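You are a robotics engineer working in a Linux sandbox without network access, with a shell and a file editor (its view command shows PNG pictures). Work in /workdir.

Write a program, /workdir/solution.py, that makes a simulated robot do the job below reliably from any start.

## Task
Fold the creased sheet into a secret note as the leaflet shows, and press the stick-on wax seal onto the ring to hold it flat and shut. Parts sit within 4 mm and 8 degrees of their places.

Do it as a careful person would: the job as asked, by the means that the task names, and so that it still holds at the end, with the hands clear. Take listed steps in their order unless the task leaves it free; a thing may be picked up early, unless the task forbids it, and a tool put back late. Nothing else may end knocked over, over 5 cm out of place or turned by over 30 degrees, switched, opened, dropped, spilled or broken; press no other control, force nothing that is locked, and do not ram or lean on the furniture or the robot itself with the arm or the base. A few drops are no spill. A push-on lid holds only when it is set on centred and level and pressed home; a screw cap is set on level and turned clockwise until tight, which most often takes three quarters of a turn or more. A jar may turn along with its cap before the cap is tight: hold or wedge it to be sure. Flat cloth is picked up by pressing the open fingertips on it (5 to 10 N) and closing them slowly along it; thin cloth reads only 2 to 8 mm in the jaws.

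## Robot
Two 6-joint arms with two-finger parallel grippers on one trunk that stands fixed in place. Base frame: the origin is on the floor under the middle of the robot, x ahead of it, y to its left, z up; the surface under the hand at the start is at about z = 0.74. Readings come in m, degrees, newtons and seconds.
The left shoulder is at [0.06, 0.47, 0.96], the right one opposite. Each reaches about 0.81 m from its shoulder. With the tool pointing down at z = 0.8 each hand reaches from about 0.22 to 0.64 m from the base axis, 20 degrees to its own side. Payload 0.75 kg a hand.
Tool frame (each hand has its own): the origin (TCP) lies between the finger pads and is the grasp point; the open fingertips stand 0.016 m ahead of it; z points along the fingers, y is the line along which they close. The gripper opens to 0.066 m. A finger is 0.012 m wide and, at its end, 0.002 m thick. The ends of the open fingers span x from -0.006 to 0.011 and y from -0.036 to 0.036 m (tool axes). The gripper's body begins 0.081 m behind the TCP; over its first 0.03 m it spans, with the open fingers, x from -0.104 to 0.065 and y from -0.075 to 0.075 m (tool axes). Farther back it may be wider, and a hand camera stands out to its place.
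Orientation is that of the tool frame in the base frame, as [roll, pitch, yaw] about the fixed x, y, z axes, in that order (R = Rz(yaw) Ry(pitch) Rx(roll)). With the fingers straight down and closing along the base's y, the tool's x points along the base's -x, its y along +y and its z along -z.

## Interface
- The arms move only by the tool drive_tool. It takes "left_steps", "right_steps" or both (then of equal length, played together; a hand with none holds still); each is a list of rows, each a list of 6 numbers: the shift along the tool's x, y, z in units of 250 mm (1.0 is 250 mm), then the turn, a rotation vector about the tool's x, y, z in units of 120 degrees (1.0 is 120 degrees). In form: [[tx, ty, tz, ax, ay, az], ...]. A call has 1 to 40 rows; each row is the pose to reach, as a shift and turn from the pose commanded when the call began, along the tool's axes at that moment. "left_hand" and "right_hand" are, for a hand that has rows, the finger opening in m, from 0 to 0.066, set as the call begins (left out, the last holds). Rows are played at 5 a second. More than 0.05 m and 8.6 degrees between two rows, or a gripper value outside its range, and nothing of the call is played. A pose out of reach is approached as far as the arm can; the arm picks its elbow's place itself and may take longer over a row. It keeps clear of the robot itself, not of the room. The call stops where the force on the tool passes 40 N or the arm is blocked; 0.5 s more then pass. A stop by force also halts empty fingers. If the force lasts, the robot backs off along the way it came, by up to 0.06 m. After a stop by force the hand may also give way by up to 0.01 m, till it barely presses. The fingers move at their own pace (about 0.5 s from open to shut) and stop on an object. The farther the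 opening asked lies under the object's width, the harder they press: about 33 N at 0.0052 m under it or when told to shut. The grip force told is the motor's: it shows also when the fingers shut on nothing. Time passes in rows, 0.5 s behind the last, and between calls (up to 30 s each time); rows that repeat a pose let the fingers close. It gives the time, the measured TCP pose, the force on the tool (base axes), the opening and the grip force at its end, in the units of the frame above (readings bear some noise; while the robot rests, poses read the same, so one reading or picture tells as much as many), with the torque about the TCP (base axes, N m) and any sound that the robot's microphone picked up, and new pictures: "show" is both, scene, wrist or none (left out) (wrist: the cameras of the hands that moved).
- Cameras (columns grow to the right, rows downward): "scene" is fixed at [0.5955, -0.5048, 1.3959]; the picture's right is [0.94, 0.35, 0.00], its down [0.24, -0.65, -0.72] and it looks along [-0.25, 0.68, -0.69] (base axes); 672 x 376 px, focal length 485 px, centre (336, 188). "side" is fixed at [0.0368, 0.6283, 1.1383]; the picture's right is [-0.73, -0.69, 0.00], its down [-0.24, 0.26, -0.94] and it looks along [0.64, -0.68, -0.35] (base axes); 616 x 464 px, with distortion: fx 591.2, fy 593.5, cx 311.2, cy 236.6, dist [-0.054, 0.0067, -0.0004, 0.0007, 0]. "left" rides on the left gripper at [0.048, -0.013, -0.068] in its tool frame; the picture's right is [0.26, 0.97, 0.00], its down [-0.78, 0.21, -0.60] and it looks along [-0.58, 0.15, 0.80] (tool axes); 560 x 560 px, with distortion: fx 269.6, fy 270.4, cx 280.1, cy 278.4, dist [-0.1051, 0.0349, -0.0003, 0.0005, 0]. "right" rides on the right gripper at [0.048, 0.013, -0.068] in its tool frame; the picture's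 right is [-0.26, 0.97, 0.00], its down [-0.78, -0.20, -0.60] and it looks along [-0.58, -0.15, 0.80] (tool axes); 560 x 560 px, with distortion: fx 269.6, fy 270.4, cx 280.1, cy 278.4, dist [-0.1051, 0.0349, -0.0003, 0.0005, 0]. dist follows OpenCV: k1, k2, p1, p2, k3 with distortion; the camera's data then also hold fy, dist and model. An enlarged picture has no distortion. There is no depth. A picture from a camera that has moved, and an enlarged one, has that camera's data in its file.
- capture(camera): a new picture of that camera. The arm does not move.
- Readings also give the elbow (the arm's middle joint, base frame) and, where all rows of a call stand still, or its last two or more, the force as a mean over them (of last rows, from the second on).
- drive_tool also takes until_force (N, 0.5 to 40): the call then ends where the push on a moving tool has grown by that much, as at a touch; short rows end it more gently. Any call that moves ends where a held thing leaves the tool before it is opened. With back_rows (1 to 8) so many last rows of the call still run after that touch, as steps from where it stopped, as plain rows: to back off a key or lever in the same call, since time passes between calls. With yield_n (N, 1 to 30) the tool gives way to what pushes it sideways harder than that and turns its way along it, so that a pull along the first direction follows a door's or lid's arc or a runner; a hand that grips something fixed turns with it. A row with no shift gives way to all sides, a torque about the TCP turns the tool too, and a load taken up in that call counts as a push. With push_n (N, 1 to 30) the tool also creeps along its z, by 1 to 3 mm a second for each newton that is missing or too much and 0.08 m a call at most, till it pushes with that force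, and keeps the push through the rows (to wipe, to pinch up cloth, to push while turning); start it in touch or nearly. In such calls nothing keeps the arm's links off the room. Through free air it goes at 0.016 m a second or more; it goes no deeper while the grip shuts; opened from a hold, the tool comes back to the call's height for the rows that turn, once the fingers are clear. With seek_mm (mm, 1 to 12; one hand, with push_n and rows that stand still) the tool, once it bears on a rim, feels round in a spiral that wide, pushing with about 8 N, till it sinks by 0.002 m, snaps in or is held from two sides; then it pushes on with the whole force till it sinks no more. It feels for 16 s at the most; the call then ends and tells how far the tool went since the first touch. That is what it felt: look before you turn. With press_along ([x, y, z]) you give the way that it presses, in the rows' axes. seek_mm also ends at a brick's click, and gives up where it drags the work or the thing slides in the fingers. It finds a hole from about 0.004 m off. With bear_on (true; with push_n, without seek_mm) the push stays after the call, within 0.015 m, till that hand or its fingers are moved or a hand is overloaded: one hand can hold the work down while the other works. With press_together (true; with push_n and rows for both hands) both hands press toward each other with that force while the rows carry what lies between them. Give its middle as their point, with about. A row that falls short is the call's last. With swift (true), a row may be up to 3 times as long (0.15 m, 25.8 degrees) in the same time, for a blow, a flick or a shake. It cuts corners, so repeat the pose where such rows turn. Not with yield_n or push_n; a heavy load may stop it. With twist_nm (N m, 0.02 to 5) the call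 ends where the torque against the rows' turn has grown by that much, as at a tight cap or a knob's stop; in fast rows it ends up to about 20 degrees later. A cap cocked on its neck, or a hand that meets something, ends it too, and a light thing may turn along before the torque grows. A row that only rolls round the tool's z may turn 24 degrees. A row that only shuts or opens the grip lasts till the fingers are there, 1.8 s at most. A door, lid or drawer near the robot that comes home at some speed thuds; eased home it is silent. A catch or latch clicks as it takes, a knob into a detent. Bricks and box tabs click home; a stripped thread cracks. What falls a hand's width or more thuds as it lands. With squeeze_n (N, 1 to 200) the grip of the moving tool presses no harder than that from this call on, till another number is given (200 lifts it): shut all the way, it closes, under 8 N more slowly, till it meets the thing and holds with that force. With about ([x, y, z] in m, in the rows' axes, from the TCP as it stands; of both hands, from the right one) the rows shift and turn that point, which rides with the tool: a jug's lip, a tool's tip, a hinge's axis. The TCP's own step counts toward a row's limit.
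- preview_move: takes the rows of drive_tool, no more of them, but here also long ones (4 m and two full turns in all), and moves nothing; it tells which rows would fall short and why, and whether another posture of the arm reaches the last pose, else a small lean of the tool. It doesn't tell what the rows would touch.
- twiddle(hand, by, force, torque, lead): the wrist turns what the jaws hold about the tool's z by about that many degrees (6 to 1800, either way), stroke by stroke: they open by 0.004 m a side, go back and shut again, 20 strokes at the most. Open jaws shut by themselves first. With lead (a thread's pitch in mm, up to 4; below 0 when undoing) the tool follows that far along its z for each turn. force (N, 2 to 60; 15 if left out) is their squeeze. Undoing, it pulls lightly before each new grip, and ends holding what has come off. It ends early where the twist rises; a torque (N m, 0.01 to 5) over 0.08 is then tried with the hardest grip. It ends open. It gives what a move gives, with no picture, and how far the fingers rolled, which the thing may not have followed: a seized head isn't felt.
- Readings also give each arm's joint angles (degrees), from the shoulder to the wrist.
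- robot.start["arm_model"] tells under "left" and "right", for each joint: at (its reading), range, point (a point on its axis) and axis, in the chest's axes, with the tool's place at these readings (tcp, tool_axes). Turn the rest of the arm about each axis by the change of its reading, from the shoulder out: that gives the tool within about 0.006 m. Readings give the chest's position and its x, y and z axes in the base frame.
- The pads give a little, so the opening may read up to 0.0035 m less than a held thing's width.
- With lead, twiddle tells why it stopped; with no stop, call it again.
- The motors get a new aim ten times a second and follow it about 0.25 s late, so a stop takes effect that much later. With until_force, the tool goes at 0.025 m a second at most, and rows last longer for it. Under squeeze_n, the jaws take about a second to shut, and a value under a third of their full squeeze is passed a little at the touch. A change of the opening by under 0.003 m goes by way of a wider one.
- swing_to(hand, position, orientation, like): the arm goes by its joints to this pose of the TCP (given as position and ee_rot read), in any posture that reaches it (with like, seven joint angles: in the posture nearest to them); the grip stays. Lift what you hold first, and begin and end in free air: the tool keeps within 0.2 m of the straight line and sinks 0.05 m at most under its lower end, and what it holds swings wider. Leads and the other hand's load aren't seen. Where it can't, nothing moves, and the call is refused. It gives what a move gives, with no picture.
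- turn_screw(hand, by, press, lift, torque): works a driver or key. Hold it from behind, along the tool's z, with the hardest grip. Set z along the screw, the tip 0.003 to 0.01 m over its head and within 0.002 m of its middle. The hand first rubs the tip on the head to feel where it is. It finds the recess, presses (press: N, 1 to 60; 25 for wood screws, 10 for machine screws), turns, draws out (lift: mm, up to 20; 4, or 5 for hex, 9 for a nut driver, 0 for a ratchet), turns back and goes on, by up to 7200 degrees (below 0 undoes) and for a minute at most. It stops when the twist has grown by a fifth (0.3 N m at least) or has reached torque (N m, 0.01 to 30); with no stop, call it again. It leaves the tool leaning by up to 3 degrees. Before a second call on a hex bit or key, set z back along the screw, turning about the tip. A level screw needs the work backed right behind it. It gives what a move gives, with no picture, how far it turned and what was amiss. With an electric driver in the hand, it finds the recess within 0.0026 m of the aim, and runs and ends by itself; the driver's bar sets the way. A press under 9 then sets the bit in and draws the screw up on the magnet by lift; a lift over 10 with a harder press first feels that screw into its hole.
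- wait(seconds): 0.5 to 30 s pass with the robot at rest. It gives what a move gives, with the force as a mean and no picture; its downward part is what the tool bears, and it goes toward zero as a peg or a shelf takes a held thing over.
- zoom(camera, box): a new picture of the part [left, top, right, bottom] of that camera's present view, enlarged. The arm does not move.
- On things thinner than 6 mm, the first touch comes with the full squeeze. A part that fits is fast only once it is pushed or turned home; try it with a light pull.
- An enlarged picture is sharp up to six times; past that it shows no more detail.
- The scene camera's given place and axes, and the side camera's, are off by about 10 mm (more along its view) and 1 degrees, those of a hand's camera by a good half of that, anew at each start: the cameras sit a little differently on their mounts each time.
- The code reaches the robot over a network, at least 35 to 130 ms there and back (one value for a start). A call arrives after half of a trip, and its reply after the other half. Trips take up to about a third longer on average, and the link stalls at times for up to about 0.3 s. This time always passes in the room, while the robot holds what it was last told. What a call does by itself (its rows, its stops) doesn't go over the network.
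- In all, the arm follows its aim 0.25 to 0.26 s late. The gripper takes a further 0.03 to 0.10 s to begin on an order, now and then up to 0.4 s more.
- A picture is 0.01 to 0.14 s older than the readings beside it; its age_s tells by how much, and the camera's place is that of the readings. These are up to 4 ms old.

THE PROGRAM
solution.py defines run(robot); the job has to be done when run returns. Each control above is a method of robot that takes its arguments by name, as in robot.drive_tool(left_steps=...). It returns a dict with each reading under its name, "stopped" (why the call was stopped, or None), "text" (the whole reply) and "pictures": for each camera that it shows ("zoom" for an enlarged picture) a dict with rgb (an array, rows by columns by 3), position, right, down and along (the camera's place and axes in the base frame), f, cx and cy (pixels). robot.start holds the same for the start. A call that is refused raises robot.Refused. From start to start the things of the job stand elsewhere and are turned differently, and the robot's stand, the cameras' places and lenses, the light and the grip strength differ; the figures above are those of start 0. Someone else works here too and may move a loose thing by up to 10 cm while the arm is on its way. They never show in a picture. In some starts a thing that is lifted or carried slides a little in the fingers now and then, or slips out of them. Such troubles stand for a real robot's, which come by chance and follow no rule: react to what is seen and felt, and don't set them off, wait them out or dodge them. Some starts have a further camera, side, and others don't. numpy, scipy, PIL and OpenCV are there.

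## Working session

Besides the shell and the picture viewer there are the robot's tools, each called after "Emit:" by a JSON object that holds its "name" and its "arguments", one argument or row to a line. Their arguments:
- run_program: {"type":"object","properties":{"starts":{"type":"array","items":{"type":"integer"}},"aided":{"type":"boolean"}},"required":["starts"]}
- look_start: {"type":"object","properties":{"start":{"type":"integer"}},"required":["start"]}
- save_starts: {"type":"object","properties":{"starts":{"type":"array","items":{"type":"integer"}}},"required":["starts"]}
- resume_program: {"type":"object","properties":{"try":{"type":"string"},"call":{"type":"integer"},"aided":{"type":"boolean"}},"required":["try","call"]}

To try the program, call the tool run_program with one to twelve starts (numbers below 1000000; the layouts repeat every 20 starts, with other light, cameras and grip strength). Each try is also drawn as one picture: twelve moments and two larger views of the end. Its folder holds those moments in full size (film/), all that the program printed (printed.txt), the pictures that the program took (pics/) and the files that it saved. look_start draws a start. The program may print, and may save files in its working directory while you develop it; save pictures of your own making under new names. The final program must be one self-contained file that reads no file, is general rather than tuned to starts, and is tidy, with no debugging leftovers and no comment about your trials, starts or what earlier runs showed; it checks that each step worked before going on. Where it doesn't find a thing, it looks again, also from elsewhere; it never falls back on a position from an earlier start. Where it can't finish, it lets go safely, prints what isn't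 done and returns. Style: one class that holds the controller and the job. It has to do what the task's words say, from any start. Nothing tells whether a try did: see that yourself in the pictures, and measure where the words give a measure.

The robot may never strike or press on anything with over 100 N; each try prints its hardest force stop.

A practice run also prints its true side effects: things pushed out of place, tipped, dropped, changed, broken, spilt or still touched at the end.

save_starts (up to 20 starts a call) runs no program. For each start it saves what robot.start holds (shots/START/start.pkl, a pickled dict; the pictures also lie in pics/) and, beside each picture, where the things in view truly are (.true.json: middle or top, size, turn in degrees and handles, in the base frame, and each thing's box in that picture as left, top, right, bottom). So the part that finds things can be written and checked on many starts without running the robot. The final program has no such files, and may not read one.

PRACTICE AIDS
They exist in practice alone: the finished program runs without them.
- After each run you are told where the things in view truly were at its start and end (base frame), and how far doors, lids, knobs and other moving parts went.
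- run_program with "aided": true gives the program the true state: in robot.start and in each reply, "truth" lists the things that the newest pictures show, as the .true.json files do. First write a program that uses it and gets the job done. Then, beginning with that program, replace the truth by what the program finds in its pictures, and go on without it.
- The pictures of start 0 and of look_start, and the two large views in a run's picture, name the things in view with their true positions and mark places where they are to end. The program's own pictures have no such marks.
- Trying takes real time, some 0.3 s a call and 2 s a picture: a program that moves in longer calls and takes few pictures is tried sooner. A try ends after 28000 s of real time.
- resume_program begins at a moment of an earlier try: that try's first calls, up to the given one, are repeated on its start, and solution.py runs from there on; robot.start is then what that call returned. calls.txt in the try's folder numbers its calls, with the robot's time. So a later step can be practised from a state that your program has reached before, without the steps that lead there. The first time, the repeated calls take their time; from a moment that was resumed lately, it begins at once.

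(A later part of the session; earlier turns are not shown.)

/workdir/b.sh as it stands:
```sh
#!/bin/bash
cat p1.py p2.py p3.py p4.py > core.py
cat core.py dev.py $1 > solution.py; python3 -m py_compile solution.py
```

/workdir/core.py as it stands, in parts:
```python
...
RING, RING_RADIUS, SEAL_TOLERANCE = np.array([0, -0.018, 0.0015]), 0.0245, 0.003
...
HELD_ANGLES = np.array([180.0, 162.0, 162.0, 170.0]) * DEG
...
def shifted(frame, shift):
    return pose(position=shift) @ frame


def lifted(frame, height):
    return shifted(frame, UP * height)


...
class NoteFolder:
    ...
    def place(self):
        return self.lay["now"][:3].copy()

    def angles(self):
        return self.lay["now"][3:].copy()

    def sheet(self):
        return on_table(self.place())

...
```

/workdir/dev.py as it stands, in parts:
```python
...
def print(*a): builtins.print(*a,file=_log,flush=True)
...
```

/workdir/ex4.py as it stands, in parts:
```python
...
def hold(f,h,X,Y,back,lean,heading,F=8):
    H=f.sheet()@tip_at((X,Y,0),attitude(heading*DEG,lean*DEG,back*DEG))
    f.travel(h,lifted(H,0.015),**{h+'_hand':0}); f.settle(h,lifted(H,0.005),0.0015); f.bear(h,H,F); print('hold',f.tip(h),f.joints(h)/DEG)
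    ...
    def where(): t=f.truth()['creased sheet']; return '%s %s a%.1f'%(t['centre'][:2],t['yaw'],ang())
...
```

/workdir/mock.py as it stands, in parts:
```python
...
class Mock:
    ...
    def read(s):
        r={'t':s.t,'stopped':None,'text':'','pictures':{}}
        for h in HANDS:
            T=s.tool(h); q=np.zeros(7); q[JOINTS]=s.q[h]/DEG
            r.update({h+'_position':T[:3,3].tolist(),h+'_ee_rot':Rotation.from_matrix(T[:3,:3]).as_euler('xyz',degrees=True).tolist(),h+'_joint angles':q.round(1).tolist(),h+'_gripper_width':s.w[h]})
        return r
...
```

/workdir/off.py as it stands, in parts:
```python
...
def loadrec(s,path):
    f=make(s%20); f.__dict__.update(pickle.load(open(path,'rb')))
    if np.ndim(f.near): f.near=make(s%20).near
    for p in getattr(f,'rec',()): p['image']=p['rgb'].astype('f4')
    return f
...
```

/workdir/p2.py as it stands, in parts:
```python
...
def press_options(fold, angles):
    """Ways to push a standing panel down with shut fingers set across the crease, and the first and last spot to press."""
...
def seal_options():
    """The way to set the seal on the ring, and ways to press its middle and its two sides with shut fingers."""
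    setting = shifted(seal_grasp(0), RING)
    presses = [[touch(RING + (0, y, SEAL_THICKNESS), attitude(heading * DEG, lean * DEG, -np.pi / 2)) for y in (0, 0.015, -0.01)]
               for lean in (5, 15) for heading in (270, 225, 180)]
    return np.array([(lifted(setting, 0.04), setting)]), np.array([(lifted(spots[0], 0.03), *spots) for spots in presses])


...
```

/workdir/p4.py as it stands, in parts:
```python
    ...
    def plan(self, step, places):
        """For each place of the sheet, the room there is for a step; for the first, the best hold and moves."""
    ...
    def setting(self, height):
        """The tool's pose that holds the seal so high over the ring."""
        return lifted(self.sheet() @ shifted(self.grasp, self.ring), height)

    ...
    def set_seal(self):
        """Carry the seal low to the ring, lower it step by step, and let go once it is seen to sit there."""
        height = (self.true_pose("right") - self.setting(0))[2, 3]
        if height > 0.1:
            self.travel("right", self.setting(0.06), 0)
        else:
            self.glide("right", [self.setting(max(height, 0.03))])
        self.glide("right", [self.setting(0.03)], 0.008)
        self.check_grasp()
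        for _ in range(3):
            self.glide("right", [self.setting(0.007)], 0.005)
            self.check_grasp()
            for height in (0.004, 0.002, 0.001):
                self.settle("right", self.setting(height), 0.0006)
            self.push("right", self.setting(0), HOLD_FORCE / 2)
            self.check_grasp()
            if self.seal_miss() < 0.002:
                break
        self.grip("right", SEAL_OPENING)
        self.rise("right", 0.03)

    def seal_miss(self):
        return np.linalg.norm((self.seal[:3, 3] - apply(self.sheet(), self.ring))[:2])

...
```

```bash
cd /workdir; python3 - <<'E'
s=open('p2.py').read()
s=s.replace("for y in (0, 0.015, -0.01)]","for y in (0.013, 0, -0.008)]")
open('p2.py','w').write(s)
s=open('p4.py').read()
s=s.replace('''        """The tool's pose that holds the seal so high over the ring."""
        return lifted(self.sheet() @ shifted(self.grasp, self.ring), height)''','''        """The tool's pose that holds the seal so high over the ring; a hair toward the hem, it rests flat on that."""
        return self.sheet() @ shifted(self.grasp, self.ring + (0, 0.0008, height))''')
s=s.replace("if self.seal_miss() < 0.002:","if self.seal_miss() < SEAL_TOLERANCE / 2:")
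open('p4.py','w').write(s)
E
grep -v "views" runs/044_start61/log.txt | awk '/fold 1/{n++} n>=1' | sed -n 1,14p | cut -c1-130; echo; grep -v "views" runs/044_start71/log.txt | awk '/fold 2/{n++} n>=1' | sed -n 1,8p | cut -c1-130; echo; grep "drag\|bring\|turn" runs/044_start76/log.txt | cut -c1-130; grep '!!' runs/044_start74/log.txt | cut -c100-300; cat > t31.py <<'E'
exec(open('off.py').read())
for a in sys.argv[1:]:
    f=loadrec(int(a.split('start')[1].split('/')[0]),'runs/'+a+'.pkl'); k=int(a.split('/f')[1][0])
    m,(hold,*mv)=f.plan(k,[f.place()]); an=np.where(np.arange(4)<k,np.maximum(f.angles(),HELD_ANGLES),f.angles())
    i=np.argmin(np.abs(press_options(k,an)-mv[-1]).sum((1,2,3))); print(a,'margin %.0f'%(m[0]*1e3),'press',i,list(product(((12, 0), (20, 0), (20, -50), (20, 50)), (-90, 90, -65, -115, 65, 115)))[i%24],'hold',hold[1][:3,3]*1e3,hold[1][:3,2])
E
python3 t31.py $(for s in 61 71 62 65 66 69 70 73 74 76 78; do for k in 1 2; do ls -tr runs/044_start$s/f${k}_*.pkl | sed -n 2p | sed 's/runs.//;s/.pkl//'; done; done)
```

```text
t311 fold 1 | T 180 84 16 19 (370 34 0)
t337 locate 163/18 E [174.  85.  15.  20.] [375.  32.   0.] | T 175 84 16 19 (370 33 0)
  confirm right 75/0 sur 7 d [-0.3 -0.2  0.1]
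t355 bring 1 margin 15.8 | T 180 84 16 19 (369 31 1)
  confirm left 91/0 sur 12 d [1.  4.4 0.2]
t391 fold 1 | T 180 108 16 19 (369 30 -1)
  new lay, surprise 175 188/4 E [174. 109.  13.  20.] [374.  29.  -1.] | T 175 108 16 19 (368 29 -1)
t417 locate 188/4 E [174. 109.  14.  20.] [374.  29.  -1.] | T 175 108 16 19 (368 29 -1)
  confirm right 80/0 sur 4 d [-0.3 -0.1  0.1]
t436 bring 1 margin 16.7 | T 180 108 16 19 (368 28 -1)
  confirm left 90/0 sur 6 d [0.3 2.3 0.1]
t471 fold 1 | T 180 162 16 19 (369 27 -1)
t497 locate 176/2 E [175. 162.  15.  20.] [375.  26.  -1.] | T 175 162 16 19 (369 26 -1)
  confirm left 57/0 sur 7 d [-0.1  0.1 -0. ]

t613 fold 2 | T 180 162 82 19 (332 104 -4)
t635 locate 131/0 E [174. 162.  82.  20.] [333. 100.  -4.] | T 174 162 82 19 (331 103 -4)
  confirm right 51/0 sur 3 d [ 0.  -0.   0.1]
t654 bring 2 margin 14.1 | T 180 162 81 19 (330 99 -4)
  confirm left 67/0 sur 6 d [2.1 3.6 0. ]
t696 fold 2 | T 180 162 107 19 (329 99 -3)
  new lay, surprise 140 111/1 E [173. 161. 110.  18.] [331.  95.  -3.] | T 174 162 107 19 (329 98 -3)
t717 locate 111/1 E [173. 162. 109.  20.] [330.  96.  -3.] | T 174 162 107 19 (329 98 -3)

t89 plan_turn right fold 0 skew 28 [410.  -46.  -90.9] -> [338.   2.  -0.] 
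t108 drag [410.  -46.  -90.9] | T 17 16 16 21 (405 -37 -90)
t108 turn_sheet [338.  34.   0.] -> [409.8 -46.2 -90.9] fold None | T 17 16 16 21 (405 -37 -90)
t119 plan_turn right fold 0 skew 28 [410. -62. -90.] -> [350. -14.   0.] 
t142 drag [410. -62. -90.] | T 17 16 16 20 (405 -56 -90)
t142 turn_sheet [338.  34.   0.] -> [410.1 -62.1 -90. ] fold None | T 17 16 16 20 (405 -56 -90)
t153 plan_turn right fold 0 skew 28 [410. -46. -90.] -> [338.   2.   0.] 
t177 drag [410. -46. -90.] | T 17 16 16 22 (410 -43 -89)
t177 turn_sheet [338.  34.   0.] -> [410. -46. -90.] fold None | T 17 16 16 22 (410 -43 -89)
t188 plan_turn right fold 0 skew 28 [409.6 -46.4 -88.8] -> [338.   2.   0.] 
t218 turn_sheet [338.  34.   0.] -> [338.   2.   0.] fold 0 | T 48 16 16 21 (341 22 0)
t260 bring 0 margin 15.3 | T 48 16 16 21 (341 23 0)
t313 bring 0 margin 15.1 | T 80 16 16 20 (340 24 0)
t394 drag [362.  -14.   -0.9] | T 175 16 16 20 (361 -9 -2)
t419 bring 1 margin 1.2 | T 180 16 16 20 (360 -12 -2)
t476 bring 1 margin 2.9 | T 180 83 16 20 (361 -16 -1)
t549 drag [314.  -30.   -1.4] | T 175 162 16 20 (317 -20 -2)
t563 drag [314.  -30.   -1.3] | T 175 162 16 20 (317 -21 -2)
t582 bring 2 margin -4.1 | T 180 162 16 20 (316 -22 -2)
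t642 drag [338.    2.   -1.1] | T 174 162 83 20 (330 6 -2)
t660 bring 2 margin 15.5 | T 180 180 83 20 (330 6 -2)
t738 bring 3 margin 15.7 | T 180 180 162 20 (329 6 0)
t797 bring 3 margin 16.9 | T 180 180 162 82 (330 4 0)
t872 drag [326.  -14.    1.5] | T 177 162 162 171 (329 -9 2)
t884 bring 4 margin 9.7 | T 180 180 180 180 (327 -7 2)
"left hand out of reach, approached as far as the arm can: row 5 (row 5: the arm would meet the robot's body; short by 0.007 m and 1.0 degrees)"]
"left hand out of reach, approached as far as the arm can: row 4 (row 4: the arm would meet the robot's body; short by 0.003 m and 1.0 degrees)"]
044_start61/f1_337 margin 16 press 12 ((20, -50), -90) hold [ 47.6 -32.6  15.5] [-0.   0.4 -0.9]
044_start61/f2_589 margin 16 press 5 ((12, 0), 115) hold [-20.  -31.7  15.9] [-0.   0.4 -0.9]
044_start71/f1_477 margin 20 press 0 ((12, 0), -90) hold [ 22.6 -36.   14.1] [-0.   0.6 -0.8]
044_start71/f2_635 margin 14 press 10 ((20, 0), 65) hold [-17.4 -32.6  15.5] [-0.   0.4 -0.9]
044_start62/f1_330 margin 16 press 15 ((20, -50), -115) hold [ 22.6 -36.   14.1] [-0.   0.6 -0.8]
044_start62/f2_467 margin 17 press 19 ((20, 50), 90) hold [-23.8 -30.5  15.7] [ 0.2  0.3 -0.9]
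044_start65/f1_351 margin 17 press 16 ((20, -50), 65) hold [ 23.7 -32.3  17. ] [-0.   0.6 -0.8]
044_start65/f2_498 margin 12 press 21 ((20, 50), -115) hold [-52.4 -36.   14.1] [-0.   0.6 -0.8]
044_start66/f1_388 margin 11 press 12 ((20, -50), -90) hold [ 47.6 -32.6  15.5] [-0.   0.4 -0.9]
044_start66/f2_564 margin 17 press 20 ((20, 50), -65) hold [-23.8 -30.5  15.7] [ 0.2  0.3 -0.9]
044_start69/f1_325 margin 19 press 3 ((12, 0), -115) hold [ 20.  -35.2  14.7] [-0.   0.6 -0.8]
044_start69/f2_468 margin 12 press 21 ((20, 50), -115) hold [-52.4 -36.   14.1] [-0.   0.6 -0.8]
044_start70/f1_327 margin 19 press 5 ((12, 0), 115) hold [ 46.2 -34.8  16.5] [ 0.4  0.5 -0.8]
044_start70/f2_499 margin 17 press 19 ((20, 50), 90) hold [-23.8 -30.5  15.7] [ 0.2  0.3 -0.9]
044_start73/f1_331 margin 17 press 16 ((20, -50), 65) hold [ 23.7 -32.3  17. ] [-0.   0.6 -0.8]
044_start73/f2_492 margin 17 press 5 ((12, 0), 115) hold [-20.  -31.7  15.9] [-0.   0.4 -0.9]
044_start74/f1_365 margin 16 press 15 ((20, -50), -115) hold [ 22.6 -36.   14.1] [-0.   0.6 -0.8]
044_start74/f2_515 margin 17 press 19 ((20, 50), 90) hold [-23.8 -30.5  15.7] [ 0.2  0.3 -0.9]
044_start76/f1_458 margin 3 press 12 ((20, -50), -90) hold [ 21.7 -31.4  15.9] [-0.2  0.3 -0.9]
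044_start76/f2_624 margin 2 press 23 ((20, 50), 115) hold [-20.  -31.7  15.9] [-0.   0.4 -0.9]
044_start78/f1_361 margin 18 press 0 ((12, 0), -90) hold [ 22.6 -36.   14.1] [-0.   0.6 -0.8]
044_start78/f2_498 margin 17 press 19 ((20, 50), 90) hold [-23.8 -30.5  15.7] [ 0.2  0.3 -0.9]
```

```bash
cd /workdir && ./b.sh && wc -l core.py solution.py && python3 -c "import ast;ast.parse(open('solution.py').read())" && cat p1.py
```

```text
  1358 core.py
  1454 solution.py
  2812 total
"""Fold a creased sheet into a secret note and close it with a stick-on seal."""
from itertools import product

import cv2
import numpy as np
from scipy.spatial.distance import cdist
from scipy.spatial.transform import Rotation

DEG = np.pi / 180
TABLE = 0.74
UP = np.array([0.0, 0.0, 1.0])

# The sheet's frame: X along the long creases, Y from the flap toward the hem.
HALF_LENGTH, HALF_MIDDLE, HEM_WIDTH, FLAP_WIDTH, CORNER_LEG = 0.1397, 0.046, 0.055, 0.069, 0.065
HINGE_HEIGHTS = [0.00035, 0.00025, 0.00025, 0.00075]
RING, RING_RADIUS, SEAL_TOLERANCE = np.array([0, -0.018, 0.0015]), 0.0245, 0.003
SEAL_THICKNESS, STAR_AREA, HOLDER_TOP, HOLDER_BEHIND, HOLDER_RADIUS = 0.004, 245e-6, TABLE + 0.045, 0.032, 0.056
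FRESH_ANGLES = np.array([17.8, 16.0, 16.0, 19.9]) * DEG
CARRIED_ANGLES = np.array([90.0, 0.0, 0.0, 65.0]) * DEG
PINCHED_ANGLES = np.array([49.0, 0.0, 0.0, 26.0]) * DEG
PRESSED_ANGLES = np.array([174.0, 162.0, 162.0, 170.0]) * DEG
HELD_ANGLES = np.array([180.0, 162.0, 162.0, 170.0]) * DEG
FOLDED_ANGLES = np.array([165.0, 150.0, 150.0, 160.0]) * DEG

# The job's steps. One hand works at each, and the other holds the sheet on one of these spots.
FLAP, LEFT_CORNER, RIGHT_CORNER, HEM, SEAL = STEPS = range(5)
STEP_NAMES = ("front flap", "left corner", "right corner", "hem", "seal")
WORKER = ("right", "left", "left", "left", "right")
HOLD_SPOTS = ([(x, 0.036) for x in (-0.115, -0.08, 0.08, 0.115)], [(0.02, -0.028), (0.045, -0.028), (0.07, -0.028)],
              [(-0.02, -0.028), (-0.055, -0.028), (-0.095, -0.033)], [(x, -0.034) for x in (-0.095, -0.05, 0.05, 0.095)],
              [(x, 0.02) for x in (-0.115, -0.09, 0.09, 0.115)])
VIEW_SWINGS = ((22, -28), (22, 2, -12), (-28, -6), (22, -28))
DRAG_FORCE, HOLD_FORCE, PRESS_FORCE, SEAL_FORCE = 6.5, 8, 12, 18

# The arms: the six moving joints, their stiffness (N m/rad), their dead band from friction, and their safe range.
HANDS = ("left", "right")
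OTHER, SIDE = {"left": "right", "right": "left"}, {"left": 1, "right": -1}
JOINTS = [0, 1, 3, 4, 5, 6]
STIFFNESS = np.array([43.0, 265.0, 227.0, 10.0, 37.0, 10.0])
DEAD_BAND = np.array([0.12, 0.85, 0.5, 0.28, 0.35, 0.25]) * DEG
SAFE_JOINTS = np.array([(-160, -90, 30, -160, 10, -170), (160, 68, 165, 160, 122, 170)]) * DEG
SAG_PER_NM = 0.145 * DEG
UPPER_ARM, FOREARM, WRIST_BEHIND = 0.306, 0.3, 0.2
WIDE, SEAL_OPENING, TIP_AHEAD, TIP_SIDE = 0.066, 0.058, 0.016, 0.0026
TIP_CORNERS = np.array([(TIP_SIDE + x, y, TIP_AHEAD) for x in (-0.005, 0.005) for y in (-0.0024, 0.0024)])

# How far each arm may be off (six joints, its base, its camera's mount), and a single picture's pose.
ARM_SPREAD = np.r_[np.array([1.5, 1.5, 1.5, 3, 2, 2]) * DEG, [0.006] * 3, [0.9 * DEG] * 3,
                   0.004, 0.004, 0.009, [0.6 * DEG] * 3]
PICTURE_SPREAD = np.r_[[0.0004] * 3, [0.1 * DEG] * 3]

# The room: the robot's trunk, the leaflet's backward slope, the chart of the table and the places tried for the sheet.
TRUNK_FRONT, TRUNK_TOP, WORK_AREA_RIGHT, LEAFLET_SLOPE = 0.178, 0.84, -0.28, 0.45
WORK_AREA_MIDDLE = (0.42, 0.13)
CHART = np.stack(np.meshgrid(np.arange(0.1, 0.8, 0.004), np.arange(-0.08, 0.441, 0.01), [TABLE]), -1)[:, :, 0]
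STATIONS = np.mgrid[0.29:0.471:0.012, -0.062:0.196:0.016].reshape(2, -1).T
AMPLE, ENOUGH, TIGHT = 0.02, 0.01, -0.008


def turn(vector):
    return cv2.Rodrigues(np.asarray(vector, float))[0]


def turn_vector(matrix):
    return Rotation.from_matrix(matrix).as_rotvec()


def pose(rotation=np.eye(3), position=(0, 0, 0)):
    out = np.eye(4)
    out[:3, :3], out[:3, 3] = rotation, position
    return out


def nudge(six):
    return pose(turn(six[3:]), six[:3])


def unnudge(frame):
    return np.r_[frame[:3, 3], cv2.Rodrigues(frame[:3, :3])[0][:, 0] if np.trace(frame[:3, :3]) < 2.99
                 else (frame[[2, 0, 1], [1, 2, 0]] - frame[[1, 2, 0], [2, 0, 1]]) / 2]


def apply(frame, points):
    return np.asarray(points) @ frame[:3, :3].T + frame[:3, 3]


def unit(vectors):
    return vectors / (np.linalg.norm(vectors, axis=-1, keepdims=True) + 1e-12)


def wrap(angle):
    return (angle + np.pi) % (2 * np.pi) - np.pi


def bearing(angle):
    return np.stack([np.cos(angle), np.sin(angle), np.zeros(np.shape(angle))], -1)


def azimuth(vector):
    return np.arctan2(vector[..., 1], vector[..., 0])


def on_table(places):
    """The frames of one or many places (x, y, turn) on the table."""
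    x, y, spin = np.moveaxis(np.asarray(places, float), -1, 0)
    frames = np.tile(pose(position=UP * TABLE), (*x.shape, 1, 1))
    frames[..., 0, 0], frames[..., 0, 1], frames[..., 0, 3] = np.cos(spin), -np.sin(spin), x
    frames[..., 1, 0], frames[..., 1, 1], frames[..., 1, 3] = np.sin(spin), np.cos(spin), y
    return frames


def place_of(frame):
    return np.r_[frame[:2, 3], azimuth(frame[:3, 0])]


def stations(spin):
    return np.c_[STATIONS, np.full(len(STATIONS), spin)]


def attitude(heading, lean=0.0, back=0.0):
    """Fingers down, the camera's side toward `heading`, the wrist leaning toward `back`."""
    return turn(np.cross(UP, bearing(back)) * lean) @ turn(UP * heading) @ np.diag([1.0, -1.0, -1.0])


def tip_at(point, rotation, across=0.0):
    """The tool's pose that puts the fingers' end, `across` beside the middle, on a point."""
    return pose(rotation, np.asarray(point) - rotation @ [TIP_SIDE, across, TIP_AHEAD])


def touch(point, rotation):
    """The tool's pose that rests the lowest part of the shut fingers on a point."""
    corners = TIP_CORNERS @ rotation.T
    weight = np.exp((corners[:, 2].min() - corners[:, 2]) / 2e-4)
    return pose(rotation, point - weight @ corners / weight.sum())


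def shifted(frame, shift):
    return pose(position=shift) @ frame


def lifted(frame, height):
    return shifted(frame, UP * height)


def between(start, end, step, step_turn=6 * DEG):
    """Poses on the straight way from start (left out) to end."""
    spin = turn_vector(start[:3, :3].T @ end[:3, :3])
    shift = end[:3, 3] - start[:3, 3]
    count = int(max(np.linalg.norm(shift) / step, np.linalg.norm(spin) / step_turn)) + 1
    return [pose(start[:3, :3] @ turn(spin * t), start[:3, 3] + shift * t) for t in np.arange(1, count + 1) / count]


def project(picture, points):
    """Pixel indices of points given in the camera's frame."""
    depth = np.maximum(points[..., 2], 1e-3)
    x, y = points[..., 0] / depth, points[..., 1] / depth
    k = picture.get("dist", np.zeros(5))
    r2 = np.minimum(x * x + y * y, 4)
    gain = 1 + k[0] * r2 + k[1] * r2 * r2
    u = x * gain + 2 * k[2] * x * y + k[3] * (r2 + 2 * x * x)
    v = y * gain + k[2] * (r2 + 2 * y * y) + 2 * k[3] * x * y
    return np.stack([picture["cx"] + picture["f"] * u, picture["cy"] + picture.get("fy", picture["f"]) * v], -1) - 0.5


def rays(picture, pixels):
    """The directions, in the camera's frame, in which pixels look."""
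    matrix = np.array([[picture["f"], 0, picture["cx"]], [0, picture["fy"], picture["cy"]], [0, 0, 1]])
    flat = cv2.undistortPoints(np.reshape(pixels, (-1, 1, 2)) + 0.5, matrix, np.array(picture["dist"]))
    return cv2.convertPointsToHomogeneous(flat).reshape(*np.shape(pixels)[:-1], 3)


def camera_pose(picture):
    u, _, v = np.linalg.svd(np.array([picture["right"], picture["down"], picture["along"]]).T)
    return pose(u @ v, picture["position"])


def sample(image, pixels):
    """The image's values at any array of pixel positions; zero outside it."""
    flat = np.clip(pixels.reshape(-1, 2), -9, 9999).astype("f4")
    padded = np.pad(flat, ((0, -len(flat) % 1024 or 1024), (0, 0))).reshape(-1, 1024, 2)
    values = cv2.remap(image, padded, None, cv2.INTER_LINEAR).reshape(-1, *image.shape[2:])
    return values[:len(flat)].reshape(*pixels.shape[:-1], *image.shape[2:])


def covered(outlines, ways):
    """Whether rays from the camera pass through any of some convex outlines, all in the camera's frame."""
    walls = [np.cross(outline, np.roll(outline, -1, 0)) * np.sign(np.linalg.det(outline[:3])) for outline in outlines]
    return np.any([(ways @ wall.T > 0).all(-1) for wall in walls], 0)


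def greenness(rgb):
    return (rgb[..., 1] - (rgb[..., 0] + rgb[..., 2]) / 2) / (rgb[..., 1] + 8)


def is_table(rgb):
    return (greenness(rgb) > 0.12) & (rgb[..., 1] > 45)


def is_paper(rgb):
    return (greenness(rgb) < 0.09) & (rgb.min(-1) > 80)


def hinge(fold, angle):
    """A panel's frame in that of its crease; the crease's axis lies a little above the paper."""
    return lifted(nudge([0, 0, 0, -angle, 0, 0]) @ pose(position=-UP * HINGE_HEIGHTS[fold]), HINGE_HEIGHTS[fold])


def crease_frames(angles):
    """For each crease its frame: origin in its middle, x along it, its unfolded panel toward -y, z up."""
    flap = pose(position=(0, -HALF_MIDDLE, 0))
    flap_back = flap @ hinge(FLAP, angles[FLAP]) @ nudge([0, 0, 0, 0, np.pi, 0])
    corners = [flap_back @ nudge([-side * (HALF_LENGTH - CORNER_LEG / 2), CORNER_LEG / 2 - FLAP_WIDTH, 0,
                                  0, 0, -side * np.pi / 4]) for side in (-1, 1)]
    return [flap, *corners, nudge([0, HALF_MIDDLE, 0, 0, 0, np.pi])]


def panels(angles):
    """The outlines of flap, left corner, right corner, hem and middle, in the sheet's frame."""
    a, b, c = HALF_LENGTH, HALF_LENGTH - CORNER_LEG, CORNER_LEG / np.sqrt(2)
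    stub = CORNER_LEG - FLAP_WIDTH
    corner = [(-c, 0), (0, -c), (c, 0)]
    shapes = [[(-a, 0), (-a, stub), (-b, -FLAP_WIDTH), (b, -FLAP_WIDTH), (a, stub), (a, 0)], corner, corner,
              [(-a, 0), (-a, -HEM_WIDTH), (a, -HEM_WIDTH), (a, 0)],
              [(-a, -HALF_MIDDLE), (a, -HALF_MIDDLE), (a, HALF_MIDDLE), (-a, HALF_MIDDLE)]]
    frames = [frame @ hinge(fold, angles[fold]) for fold, frame in enumerate(crease_frames(angles))] + [np.eye(4)]
    return [np.array(shape) @ frame[:3, :2].T + frame[:3, 3] for shape, frame in zip(shapes, frames)]


def edge_weights(spacing):
    """Matrices that turn the panels' stacked vertices into points along their edges and the edges' ways; creases count once."""
    shapes = panels(FRESH_ANGLES)
    vertices = np.vstack(shapes)
    pick, points, ways, first = np.eye(len(vertices)), [], [], 0
    for shape in shapes:
        for i in (1, 3) if shape is shapes[-1] else range(len(shape)):
            a, b = pick[first + i], pick[first + (i + 1) % len(shape)]
            count = int(np.linalg.norm((b - a) @ vertices) / spacing)
            points += [a + (b - a) * (k + 0.5) / count for k in range(count)]
            ways += [b - a] * count
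        first += len(shape)
    return np.array(points), np.array(ways)


EDGE_POINTS, EDGE_WAYS = edge_weights(0.004)


def finger_lines(opening):
    """The edges of the fingers that a hand's camera sees against the room, in the tool's frame."""
    lines = np.array([[(7.5, 0, 16), (-2.2, 0, 16)], [(-2.2, 0, 16), (-18.5, 4.5, -30)],
                      [(7.5, 2.35, 16), (13.8, 15.76, -15)]]) * 1e-3 + [0, opening / 2, 0]
    return np.concatenate([lines, lines * [1, -1, 1]])


def normals(picture, points, ways):
    """Pixels of points in the camera's frame and the unit normals of the edges through them."""
    pixels = project(picture, points)
    return pixels, unit(project(picture, points + unit(ways) * 1e-4) - pixels)[:, ::-1] * [1, -1]


def find_steps(image, pixels, outward, reach, judge):
    """Search along each normal for the strongest step that `judge` accepts; gives its pixel and success."""
    offsets = np.arange(-reach - 4, reach + 4.01, 0.5)
    profiles = sample(image, pixels[:, None] + offsets[:, None] * outward[:, None])
    middle = np.arange(8, len(offsets) - 8)
    level, accepted = judge(profiles, middle - 7, middle + 7)
    strength = np.where(accepted, level[:, middle - 2] - level[:, middle + 2], 0)
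    around = middle[strength.argmax(1), None] + np.arange(-4, 4)
    weight = np.take_along_axis(np.maximum(-np.diff(level), 0), around, 1) ** 2
    shift = (weight * (offsets[around] + 0.25)).sum(1) / (weight.sum(1) + 1e-9)
    return pixels + shift[:, None] * outward, strength.max(1) > 10


def paper_to_table(profiles, inner, outer):
    level, green = (profiles[..., 0] + profiles[..., 2]) / 2, greenness(profiles)
    return level, ((green[:, outer] > green[:, inner] + 0.06) & (green[:, outer] > 0.1) & (green[:, inner] < 0.09)
                   & (level[:, inner] > 60) & (level[:, inner] > 1.25 * level[:, outer]))


def finger_to_room(profiles, inner, outer):
    return -profiles, (profiles[:, inner] < 80) & (profiles[:, inner] > 0) & (profiles[:, outer] > 1.5 * profiles[:, inner] + 20)


def slopes(function, x):
    value = function(x)
    return value, np.array([function(x + step) - value for step in np.eye(len(x)) * 1e-6]).T * 1e6


def refine(residuals, guess, spread, scale, rounds=3):
    """Robust least squares with a prior around zero; gives the solution, its residuals and weighted slopes."""
    prior = np.diag(np.asarray(spread) ** -2.0)
    for _ in range(rounds):
        miss, slope = slopes(residuals, guess)
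        weight = 1 / (scale ** 2 + miss ** 2)
        guess = guess - np.linalg.solve(prior + slope.T @ (slope * weight[:, None]), prior @ guess + slope.T @ (weight * miss))
    return guess, residuals(guess), slope * np.sqrt(weight)[:, None]


def condense(slope, miss, scale, noise):
    """Boil pixel residuals down to a few whitened rows, allowing for noise that all of them share."""
    basis, rows = np.linalg.qr(slope)
    white = np.linalg.inv(np.linalg.cholesky(np.eye(len(rows)) + (rows * noise ** 2) @ rows.T))
    return white @ rows, white @ basis.T @ (miss / np.hypot(scale, miss))
```

```bash
cd /workdir && cat p2.py
```

```text
def hand_balls(tools, opening):
    """Centres and radii of balls that cover a hand at the given poses; the first eight are the fingers."""
    fingers = [(x, side * (opening / 2 + y), z, radius) for side in (-1, 1) for x, y, z, radius in (
        (0.002, 0.003, 0.004, 0.009), (0, 0.005, -0.012, 0.014), (0, 0.007, -0.032, 0.021), (0, 0.004, -0.056, 0.027))]
    rail = [(0, y, -0.093, 0.02) for y in np.linspace(-0.06, 0.06, 7)]
    body = [(0, 0, -0.125, 0.034), (0, 0, -0.16, 0.038), (0, 0, -0.2, 0.042), (0.03, 0, -0.095, 0.016),
            (0.055, 0, -0.078, 0.015), (-0.05, 0, -0.122, 0.02), (-0.083, 0, -0.114, 0.034)]
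    balls = np.array(fingers + rail + body)
    return balls[:, :3] @ np.swapaxes(tools[..., :3, :3], -1, -2) + tools[..., None, :3, 3], balls[:, 3]


def hand_gap(tools, opening, other, other_opening):
    """The least distance between a hand that goes through series of poses and the other hand."""
    (centres, radii), (others, other_radii) = hand_balls(tools, opening), hand_balls(other, other_opening)
    distances = cdist(centres.reshape(-1, 3), others) - other_radii
    return (distances.min(1).reshape(centres.shape[:-1]) - radii).min((-1, -2))


def posture(shoulder, tools):
    """The arm's six joint angles for tool poses, but for their signs and zeros."""
    ahead = tools[..., :3, 2]
    reach = tools[..., :3, 3] - WRIST_BEHIND * ahead - shoulder
    stretch, across = np.linalg.norm(reach, axis=-1), unit(np.cross(UP, reach))
    rise, dip = (np.arccos(np.clip((stretch ** 2 + a * a - b * b) / (2 * stretch * a), -1, 1))
                 for a, b in ((UPPER_ARM, FOREARM), (FOREARM, UPPER_ARM)))
    forearm = np.cos(dip)[..., None] * unit(reach) + np.sin(dip)[..., None] * np.cross(across, unit(reach))
    pivot = unit(np.cross(forearm, ahead))
    return np.stack([azimuth(reach), -rise - np.arcsin(reach[..., 2] / stretch), rise + dip,
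                     np.arctan2((np.cross(across, pivot) * forearm).sum(-1), (across * pivot).sum(-1)),
                     np.arccos(np.clip((forearm * ahead).sum(-1), -1, 1)),
                     np.arctan2((pivot * tools[..., :3, 0]).sum(-1), (pivot * tools[..., :3, 1]).sum(-1))], -1)


def outside(beside, above):
    """The signed distance from a block, given the distances beside and above it."""
    return np.where((beside > 0) & (above > 0), np.hypot(beside, above), np.maximum(beside, above))


def parked(hand):
    return pose(attitude(np.pi), (0.32, SIDE[hand] * 0.31, TABLE + 0.22))


def on_arc(along, radius, angle):
    """In a crease's frame, a point on its panel's way over."""
    return np.array([along, -radius * np.cos(angle), radius * np.sin(angle)])


def hold_options(step):
    """Ways to hold the sheet down with shut fingers that lean away from the work: above the spot, and on it."""
    away = SIDE[OTHER[WORKER[step]]] * 90
    holds = [touch((*spot, 0), attitude(heading * DEG, lean * DEG, (away + swing) * DEG)) for spot in HOLD_SPOTS[step]
             for lean in (25, 38) for swing in (0, -35, 35) for heading in (180, 135, 225, away)]
    heights = [(centres[8:, 2] - radii[8:]).min() for centres, radii in (hand_balls(hold, 0) for hold in holds)]
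    return np.array([(lifted(hold, 0.05), hold) for hold, height in zip(holds, heights) if height > 0.03])


def lift_options(fold, angles):
    """Ways to slide the lower of the open fingers under a panel and lead it over its crease."""
    radius = (0.044, 0.028, 0.028, 0.036)[fold]
    alongs = {FLAP: (0, -0.05, 0.05), HEM: (0, -0.05, 0.05, -0.1, 0.1)}.get(fold, (0,))
    skews = (0, -15, 15) if fold in (FLAP, HEM) else (0, -22, 22, -45, 45, -62, 62)
    under, options = max(angles[fold] - 12 * DEG, 0.4 * angles[fold], 0.002 / radius), []
    for along, skew, facing, last_lean in product(alongs, skews, (1, -1), (25, 40)):
        back = (skew - 90) * DEG
        arc = [tip_at(on_arc(along, radius, angle), attitude(back + facing * np.pi / 2, lean * DEG, back), facing * WIDE / 2)
               for angle, lean in zip(np.linspace(under, 160 * DEG, 7), (45, 35 / 2 + last_lean / 2, *[last_lean] * 5))]
        start = shifted(arc[0], bearing(back) * 0.034)
        options.append([lifted(start, 0.05), start, *arc, lifted(arc[3], 0.05)])
    return crease_frames(angles)[fold] @ np.array(options)


def press_options(fold, angles):
    """Ways to push a standing panel down with shut fingers set across the crease, and the first and last spot to press."""
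    radius, span = ((0.04, 0.03), (0.026, 0.01), (0.026, 0.01), (0.034, 0.025))[fold]
    alongs = {FLAP: (0, -0.05, 0.05), HEM: (0, -0.05, 0.05, -0.09, 0.09)}.get(fold, (0,))
    options = []
    for along, (lean, swing), heading in product(alongs, ((12, 0), (20, 0), (20, -50), (20, 50)), (-90, 90, -65, -115, 65, 115)):
        rotation = attitude(heading * DEG, lean * DEG, (swing - 90) * DEG)
        push = [tip_at(on_arc(along, *at), rotation) for at in np.linspace((radius, 50 * DEG), (0.018, 160 * DEG), 5)]
        start = shifted(push[0], (0, -0.015, 0))
        spots = [touch((along + side * span, 0.0045, 0), rotation) for side in (-1, 1)]
        options.append([lifted(start, 0.05), start, *push, *spots, lifted(spots[1], 0.05)])
    return crease_frames(angles)[fold] @ np.array(options)


def pinch_options(angles):
    """Ways to pinch the edge of hem or flap: three poses of approach, one that carries the sheet, three that let go."""
    for fold, radius, alongs in ((FLAP, 0.044, (0, -0.04, 0.04)), (HEM, 0.037, (0, -0.06, 0.06))):
        for skew, along, heading in product((0, -28 * DEG, 28 * DEG), alongs, (0, np.pi)) if angles[fold] < 100 * DEG else ():
            grasp, carry = (tip_at(on_arc(along, radius + 0.005 * abs(skew), angle),
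                                   attitude(heading, np.pi / 2 - angle, -np.pi / 2) @ turn((0, skew, 0)))
                            for angle in np.maximum(angles[fold], (45 * DEG, CARRIED_ANGLES[fold])))
            start = shifted(grasp, (0, -0.021 * np.clip(2.25 - angles[fold] / (20 * DEG), 0, 1), 0))
            above = shifted(start, (0, -0.02 * (angles[fold] > 30 * DEG) * np.cos(angles[fold]), 0.05))
            if fold == HEM:
                leave = [lifted(carry, 0.025), lifted(grasp, 0.002), *(shifted(grasp, (0, -0.025, z)) for z in (0.002, 0.05))]
            else:
                leave = [lifted(carry, z) for z in (0.006, 0.003, 0.03, 0.06)]
            yield fold, crease_frames(angles)[fold] @ np.array([above, start, grasp, *leave])


def seal_grasp(lean):
    """In the frame of the seal's underside, the tool's pose that holds it by its rim."""
    return tip_at((0, 0, 0.005 * np.sin(lean)), attitude(-np.pi / 2, lean, -np.pi / 2))


def seal_options():
    """The way to set the seal on the ring, and ways to press its middle and its two sides with shut fingers."""
    setting = shifted(seal_grasp(0), RING)
    presses = [[touch(RING + (0, y, SEAL_THICKNESS), attitude(heading * DEG, lean * DEG, -np.pi / 2)) for y in (0.013, 0, -0.008)]
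               for lean in (5, 15) for heading in (270, 225, 180)]
    return np.array([(lifted(setting, 0.04), setting)]), np.array([(lifted(spots[0], 0.03), *spots) for spots in presses])


class NoteFolder:
    """The controller of both arms, and the job."""

    def __init__(self, robot):
        self.robot, self.reading = robot, robot.start
        self.links, self.mount, self.aim, self.goal, self.lag, self.way, self.opening = {}, {}, {}, {}, {}, {}, {}
        for hand in HANDS:
            model, chest = robot.start["arm_model"][hand], np.array(robot.start["chest position"])
            u, _, v = np.linalg.svd(np.array(model["tool_axes"]).T)
            links = self.links[hand] = {"axes": unit(np.array(model["axis"])[JOINTS]),
                                        "points": np.array(model["point"])[JOINTS] + chest,
                                        "at": np.array(model["at"])[JOINTS] * DEG,
                                        "signs": np.array([-SIDE[hand], 1, 1, -SIDE[hand], 1, -SIDE[hand]]),
                                        "tool": pose(u @ v, np.array(model["tcp"]) + chest)}
            links["zeros"] = links["at"] - links["signs"] * posture(self.shoulder(hand), links["tool"])
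            self.mount[hand] = np.linalg.inv(self.read_pose(hand)) @ camera_pose(robot.start["pictures"][hand])
            self.lag[hand], self.way[hand] = {1: -DEAD_BAND.copy(), -1: DEAD_BAND.copy()}, np.ones(6)
            self.opening[hand] = WIDE
        self.errors, self.finger_fits = {hand: np.zeros(18) for hand in HANDS}, {hand: [] for hand in HANDS}
        self.sightings, self.lays, self.lay, self.covariance = [], [], None, None
        self.free, self.far, self.near, self.left = np.zeros(CHART.shape[:2]), (0.8, 0), 0.1, 0.5
        self.trunk_margin = 0.0
        self.seal, self.holder, self.grasp, self.ring = None, None, None, RING
        self.calibrated, self.doubted, self.pressed = set(), None, False
        self.expect((*WORK_AREA_MIDDLE, 0), FRESH_ANGLES, 0.2)

    # ---- kinematics ----

    def read_pose(self, hand):
        rotation = Rotation.from_euler("xyz", self.reading[hand + "_ee_rot"], degrees=True).as_matrix()
        return pose(rotation, self.reading[hand + "_position"])

    def shoulder(self, hand):
        return self.links[hand]["points"][1]

    def chain(self, hand, joints):
        """The joints' axes, points on them and the tool's pose, as the motors tell them."""
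        links = self.links[hand]
        rotation, shift, axes, points = np.eye(3), np.zeros(3), [], []
        for axis, point, angle in zip(links["axes"], links["points"], joints - links["at"]):
            axes.append(rotation @ axis)
            points.append(rotation @ point + shift)
            rotation = rotation @ turn(axis * angle)
            shift = points[-1] - rotation @ point
        return np.array(axes), np.array(points), pose(rotation, shift) @ links["tool"]

    def invert(self, hand, target, joints):
        for _ in range(40):
            axes, points, tool = self.chain(hand, joints)
            miss = np.r_[target[:3, 3] - tool[:3, 3], turn_vector(target[:3, :3] @ tool[:3, :3].T)]
            if np.abs(miss).max() < 1e-6:
                return joints
            slope = np.vstack([np.cross(axes, tool[:3, 3] - points).T, axes.T])
            step = np.linalg.solve(slope.T @ slope + 1e-7 * np.eye(6), slope.T @ miss)
            joints = joints + step * min(1, 0.3 / np.abs(step).max())
        raise RuntimeError(f"the {hand} arm cannot reach {target[:3, 3].round(3)}")

    def joints(self, hand, tool=None):
        coarse = np.array(self.reading[hand + "_joint angles"])[JOINTS] * DEG
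        return self.invert(hand, self.read_pose(hand) if tool is None else tool, coarse)

    def base_error(self, hand, errors):
        centre = self.shoulder(hand)
        return pose(position=centre) @ nudge(errors[6:12]) @ pose(position=-centre)

    def true_pose(self, hand, joints=None, errors=None):
        """Where the tool truly is, by the estimate of the arm's errors."""
        joints = self.joints(hand) if joints is None else joints
        errors = self.errors[hand] if errors is None else errors
        return self.base_error(hand, errors) @ self.chain(hand, joints + errors[:6])[2]

    def true_camera(self, hand, joints, errors):
        return self.true_pose(hand, joints, errors) @ self.mount[hand] @ nudge(errors[12:18])

    def rough_joints(self, hand, targets):
        """Nearly the joint readings that truly put the tool at one or many poses."""
        links, errors = self.links[hand], self.errors[hand]
        angles = posture(self.shoulder(hand), np.linalg.inv(self.base_error(hand, errors)) @ targets)
        return wrap(links["zeros"] + links["signs"] * angles - errors[:6])

    def solve(self, hand, target):
        """The joint readings that truly put the tool at a pose."""
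        errors = self.errors[hand]
        seed = self.rough_joints(hand, target) + errors[:6]
        return self.invert(hand, np.linalg.inv(self.base_error(hand, errors)) @ target, seed) - errors[:6]

    def sag(self, hand, joints):
        axes, points, tool = self.chain(hand, joints)
        masses = [(0.8, (points[1] + points[2]) / 2, 1), (0.7, (points[2] + points[4]) / 2, 2),
                  (0.9, apply(tool, (-0.012, 0, -0.125)), 5)]
        torque = sum(np.cross(centre - points, -9.81 * mass * UP) * (np.arange(6) <= last)[:, None]
                     for mass, centre, last in masses)
        return SAG_PER_NM * (axes * torque).sum(1)

    def bend(self, hand, joints, force):
        """How far the soft joints must be led on for the fingers' end to bear down with a force."""
        axes, points, tool = self.chain(hand, joints)
        return (axes * np.cross(apply(tool, (TIP_SIDE, 0, TIP_AHEAD)) - points, -force * UP)).sum(1) / STIFFNESS

    # ---- motion ----

    def sync(self, hand):
        """Make the commanded pose a known one: the pose where the hand stands."""
        joints = self.joints(hand)
        self.reading = self.robot.swing_to(hand=hand, position=self.reading[hand + "_position"],
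                                           orientation=self.reading[hand + "_ee_rot"],
                                           like=self.reading[hand + "_joint angles"])
        self.aim[hand], self.goal[hand] = joints, self.joints(hand)

    def play(self, hand, aims):
        """Command a series of joint positions. If the arm is stopped, its command is no longer known."""
        rows = [self.chain(hand, self.aim[hand])[2]]
        for aim in aims:
            rows += between(rows[-1], self.chain(hand, aim)[2], 0.045, 8 * DEG)
        self.aim[hand] = None
        while len(rows) > 1:
            relative = [np.linalg.inv(rows[0]) @ row for row in rows[1:21]]
            steps = [np.r_[row[:3, 3] / 0.25, turn_vector(row[:3, :3]) / (120 * DEG)].tolist() for row in relative]
            self.reading = self.robot.drive_tool(**{hand + "_steps": steps, hand + "_hand": self.opening[hand]})
            if self.reading["stopped"] or "out of reach" in self.reading["text"]:
                self.trunk_margin += 0.004 * ("robot's body" in self.reading["text"])
                raise RuntimeError(f"the {hand} hand was stopped: {self.reading['stopped'] or 'out of reach'}")
            rows = rows[len(steps):]
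        self.aim[hand] = aims[-1]

    def aim_for(self, hand, joints, way):
        """The command at which joints that come the given way stop at these readings."""
        return joints - self.sag(hand, joints) - np.where(way > 0, self.lag[hand][1], self.lag[hand][-1])

    def follow(self, hand, track):
        """Go through a series of joint readings, with sag and friction allowed for."""
        aims = []
        for joints in track:
            moved = np.abs(joints - self.goal[hand]) > 0.04 * DEG
            self.way[hand] = np.where(moved, np.sign(joints - self.goal[hand]), self.way[hand])
            self.goal[hand] = np.where(moved, joints, self.goal[hand])
            aims.append(self.aim_for(hand, joints, self.way[hand]))
        self.play(hand, aims)

    def track(self, hand, poses, step):
        """The joint readings along straight lines through true poses."""
        track = [self.solve(hand, waypoint) for start, end in zip(poses, poses[1:])
                 for waypoint in between(start, end, step, min(7 * DEG, step * 8))]
        if np.abs(np.diff([self.solve(hand, poses[0]), *track], axis=0)).max() > np.pi / 2:
            raise RuntimeError(f"the {hand} wrist cannot turn that far")
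        return track

    def glide(self, hand, poses, step=0.01, force=0.0):
        """Go along straight lines through the given true poses, bearing down on the way if asked."""
        track = self.track(hand, [self.true_pose(hand), *poses], step)
        self.follow(hand, [joints + self.bend(hand, joints, force) for joints in track])

    def rise(self, hand, height=0.05):
        self.glide(hand, [lifted(self.true_pose(hand), height)], 0.012)

    def settle(self, hand, target, within=0.0012):
        """Correct the hand in free air till it rests at the target, and learn the joints' friction."""
        for _ in range(6):
            joints = self.joints(hand)
            if np.linalg.norm((self.true_pose(hand, joints) - target)[:3, 3]) < within:
                break
            goal = self.solve(hand, target)
            way = np.sign(goal - joints)
            wanted = np.abs(goal - joints) > np.array([0.04, 0.04, 0.04, 0.1, 0.1, 0.3]) * DEG
            aim = np.where(wanted, self.aim_for(hand, goal, way), self.aim[hand])
            self.play(hand, [(self.aim[hand] + aim) / 2, aim])
            miss = np.clip(self.joints(hand) - goal, -0.3 * DEG, 0.3 * DEG)
            for sign in (1, -1):
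                learnt = self.lag[hand][sign] + 0.7 * miss * (wanted & (way == sign))
                self.lag[hand][sign] = np.clip(learnt, -sign * DEAD_BAND - DEG, -sign * DEAD_BAND + DEG)
            self.way[hand] = np.where(wanted, way, self.way[hand])
        self.goal[hand] = self.joints(hand)
        if np.linalg.norm((self.true_pose(hand) - target)[:3, 3]) > 0.005:
            raise RuntimeError(f"the {hand} hand does not get to its place")

    def push(self, hand, target, force, rows=1):
        """Go the last bit down to a place, and bear on it with a force for so many rows."""
        joints = self.solve(hand, target)
        bent = joints + self.bend(hand, joints, force)
        self.follow(hand, [*np.linspace(self.joints(hand), joints, 3)[1:],
                           *np.linspace(joints, bent, 3 + int(force / 5))[1:], *[bent] * rows])
        if (self.true_pose(hand) - target)[2, 3] > 0.0035:
            raise RuntimeError(f"something is under the {hand} hand")

    def bear(self, hand, target, force, rows=1):
        """Come to rest just above a place, then push on it."""
        self.glide(hand, [lifted(target, 0.005)], 0.008)
        self.settle(hand, lifted(target, 0.004))
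        self.push(hand, target, force, rows)

    def travel(self, hand, target, opening=WIDE):
        """Rise, cross over by the joints clear of the other hand, and come down to the target."""
        if self.true_pose(hand)[2, 3] < TABLE + 0.05:
            self.rise(hand)
        here, other, routes = self.true_pose(hand), self.true_pose(OTHER[hand]), []
        for aside in (0, 0.04, 0.08, 0.12):
            ends = [shifted(end, (0, SIDE[hand] * aside, max(0, TABLE + 0.11 - end[2, 3]))) for end in (here, target)]
            first, last = (self.rough_joints(hand, end) for end in ends)
            crossing = np.linspace(first, last, int(np.max(np.abs(last - first) / np.repeat([3 * DEG, 6 * DEG], 3))) + 2)
            tools = np.array([self.true_pose(hand, joints) for joints in crossing])
            gap = min(hand_gap(tools, WIDE, other, self.opening[OTHER[hand]]), self.room(hand, tools, WIDE))
            routes.append((min(gap, AMPLE) - aside / 50, ends, crossing))
            if gap > AMPLE:
                break
        _, ends, crossing = max(routes, key=lambda route: route[0])
        self.opening[hand] = opening
        self.follow(hand, [*self.track(hand, [here, ends[0]], 0.02), *crossing[1:-1], self.solve(hand, ends[1]),
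                           *self.track(hand, [ends[1], target], 0.015)])

    def grip(self, hand, opening):
        self.opening[hand] = opening
        self.play(hand, [self.aim[hand]] * 3)

    def loaded(self, hand):
        return self.opening[hand] == 0 and self.reading[hand + "_gripper_width"] > 0.03

    def park(self, hand):
        """Take a hand up and out of the way; it opens unless it holds the seal."""
        if self.aim.get(hand) is None:
            up = self.read_pose(hand)[2, :3] * 0.015 / 0.25 * (self.read_pose(hand)[2, 3] < TABLE + 0.15)
            self.reading = self.robot.drive_tool(**{hand + "_steps": [[*(up * k), 0, 0, 0] for k in range(6)],
                                                    hand + "_hand": self.opening[hand]})
            self.sync(hand)
        if np.linalg.norm((self.true_pose(hand) - parked(hand))[:3, 3]) > 0.05:
            self.travel(hand, parked(hand), 0 if self.loaded(hand) else WIDE)
```

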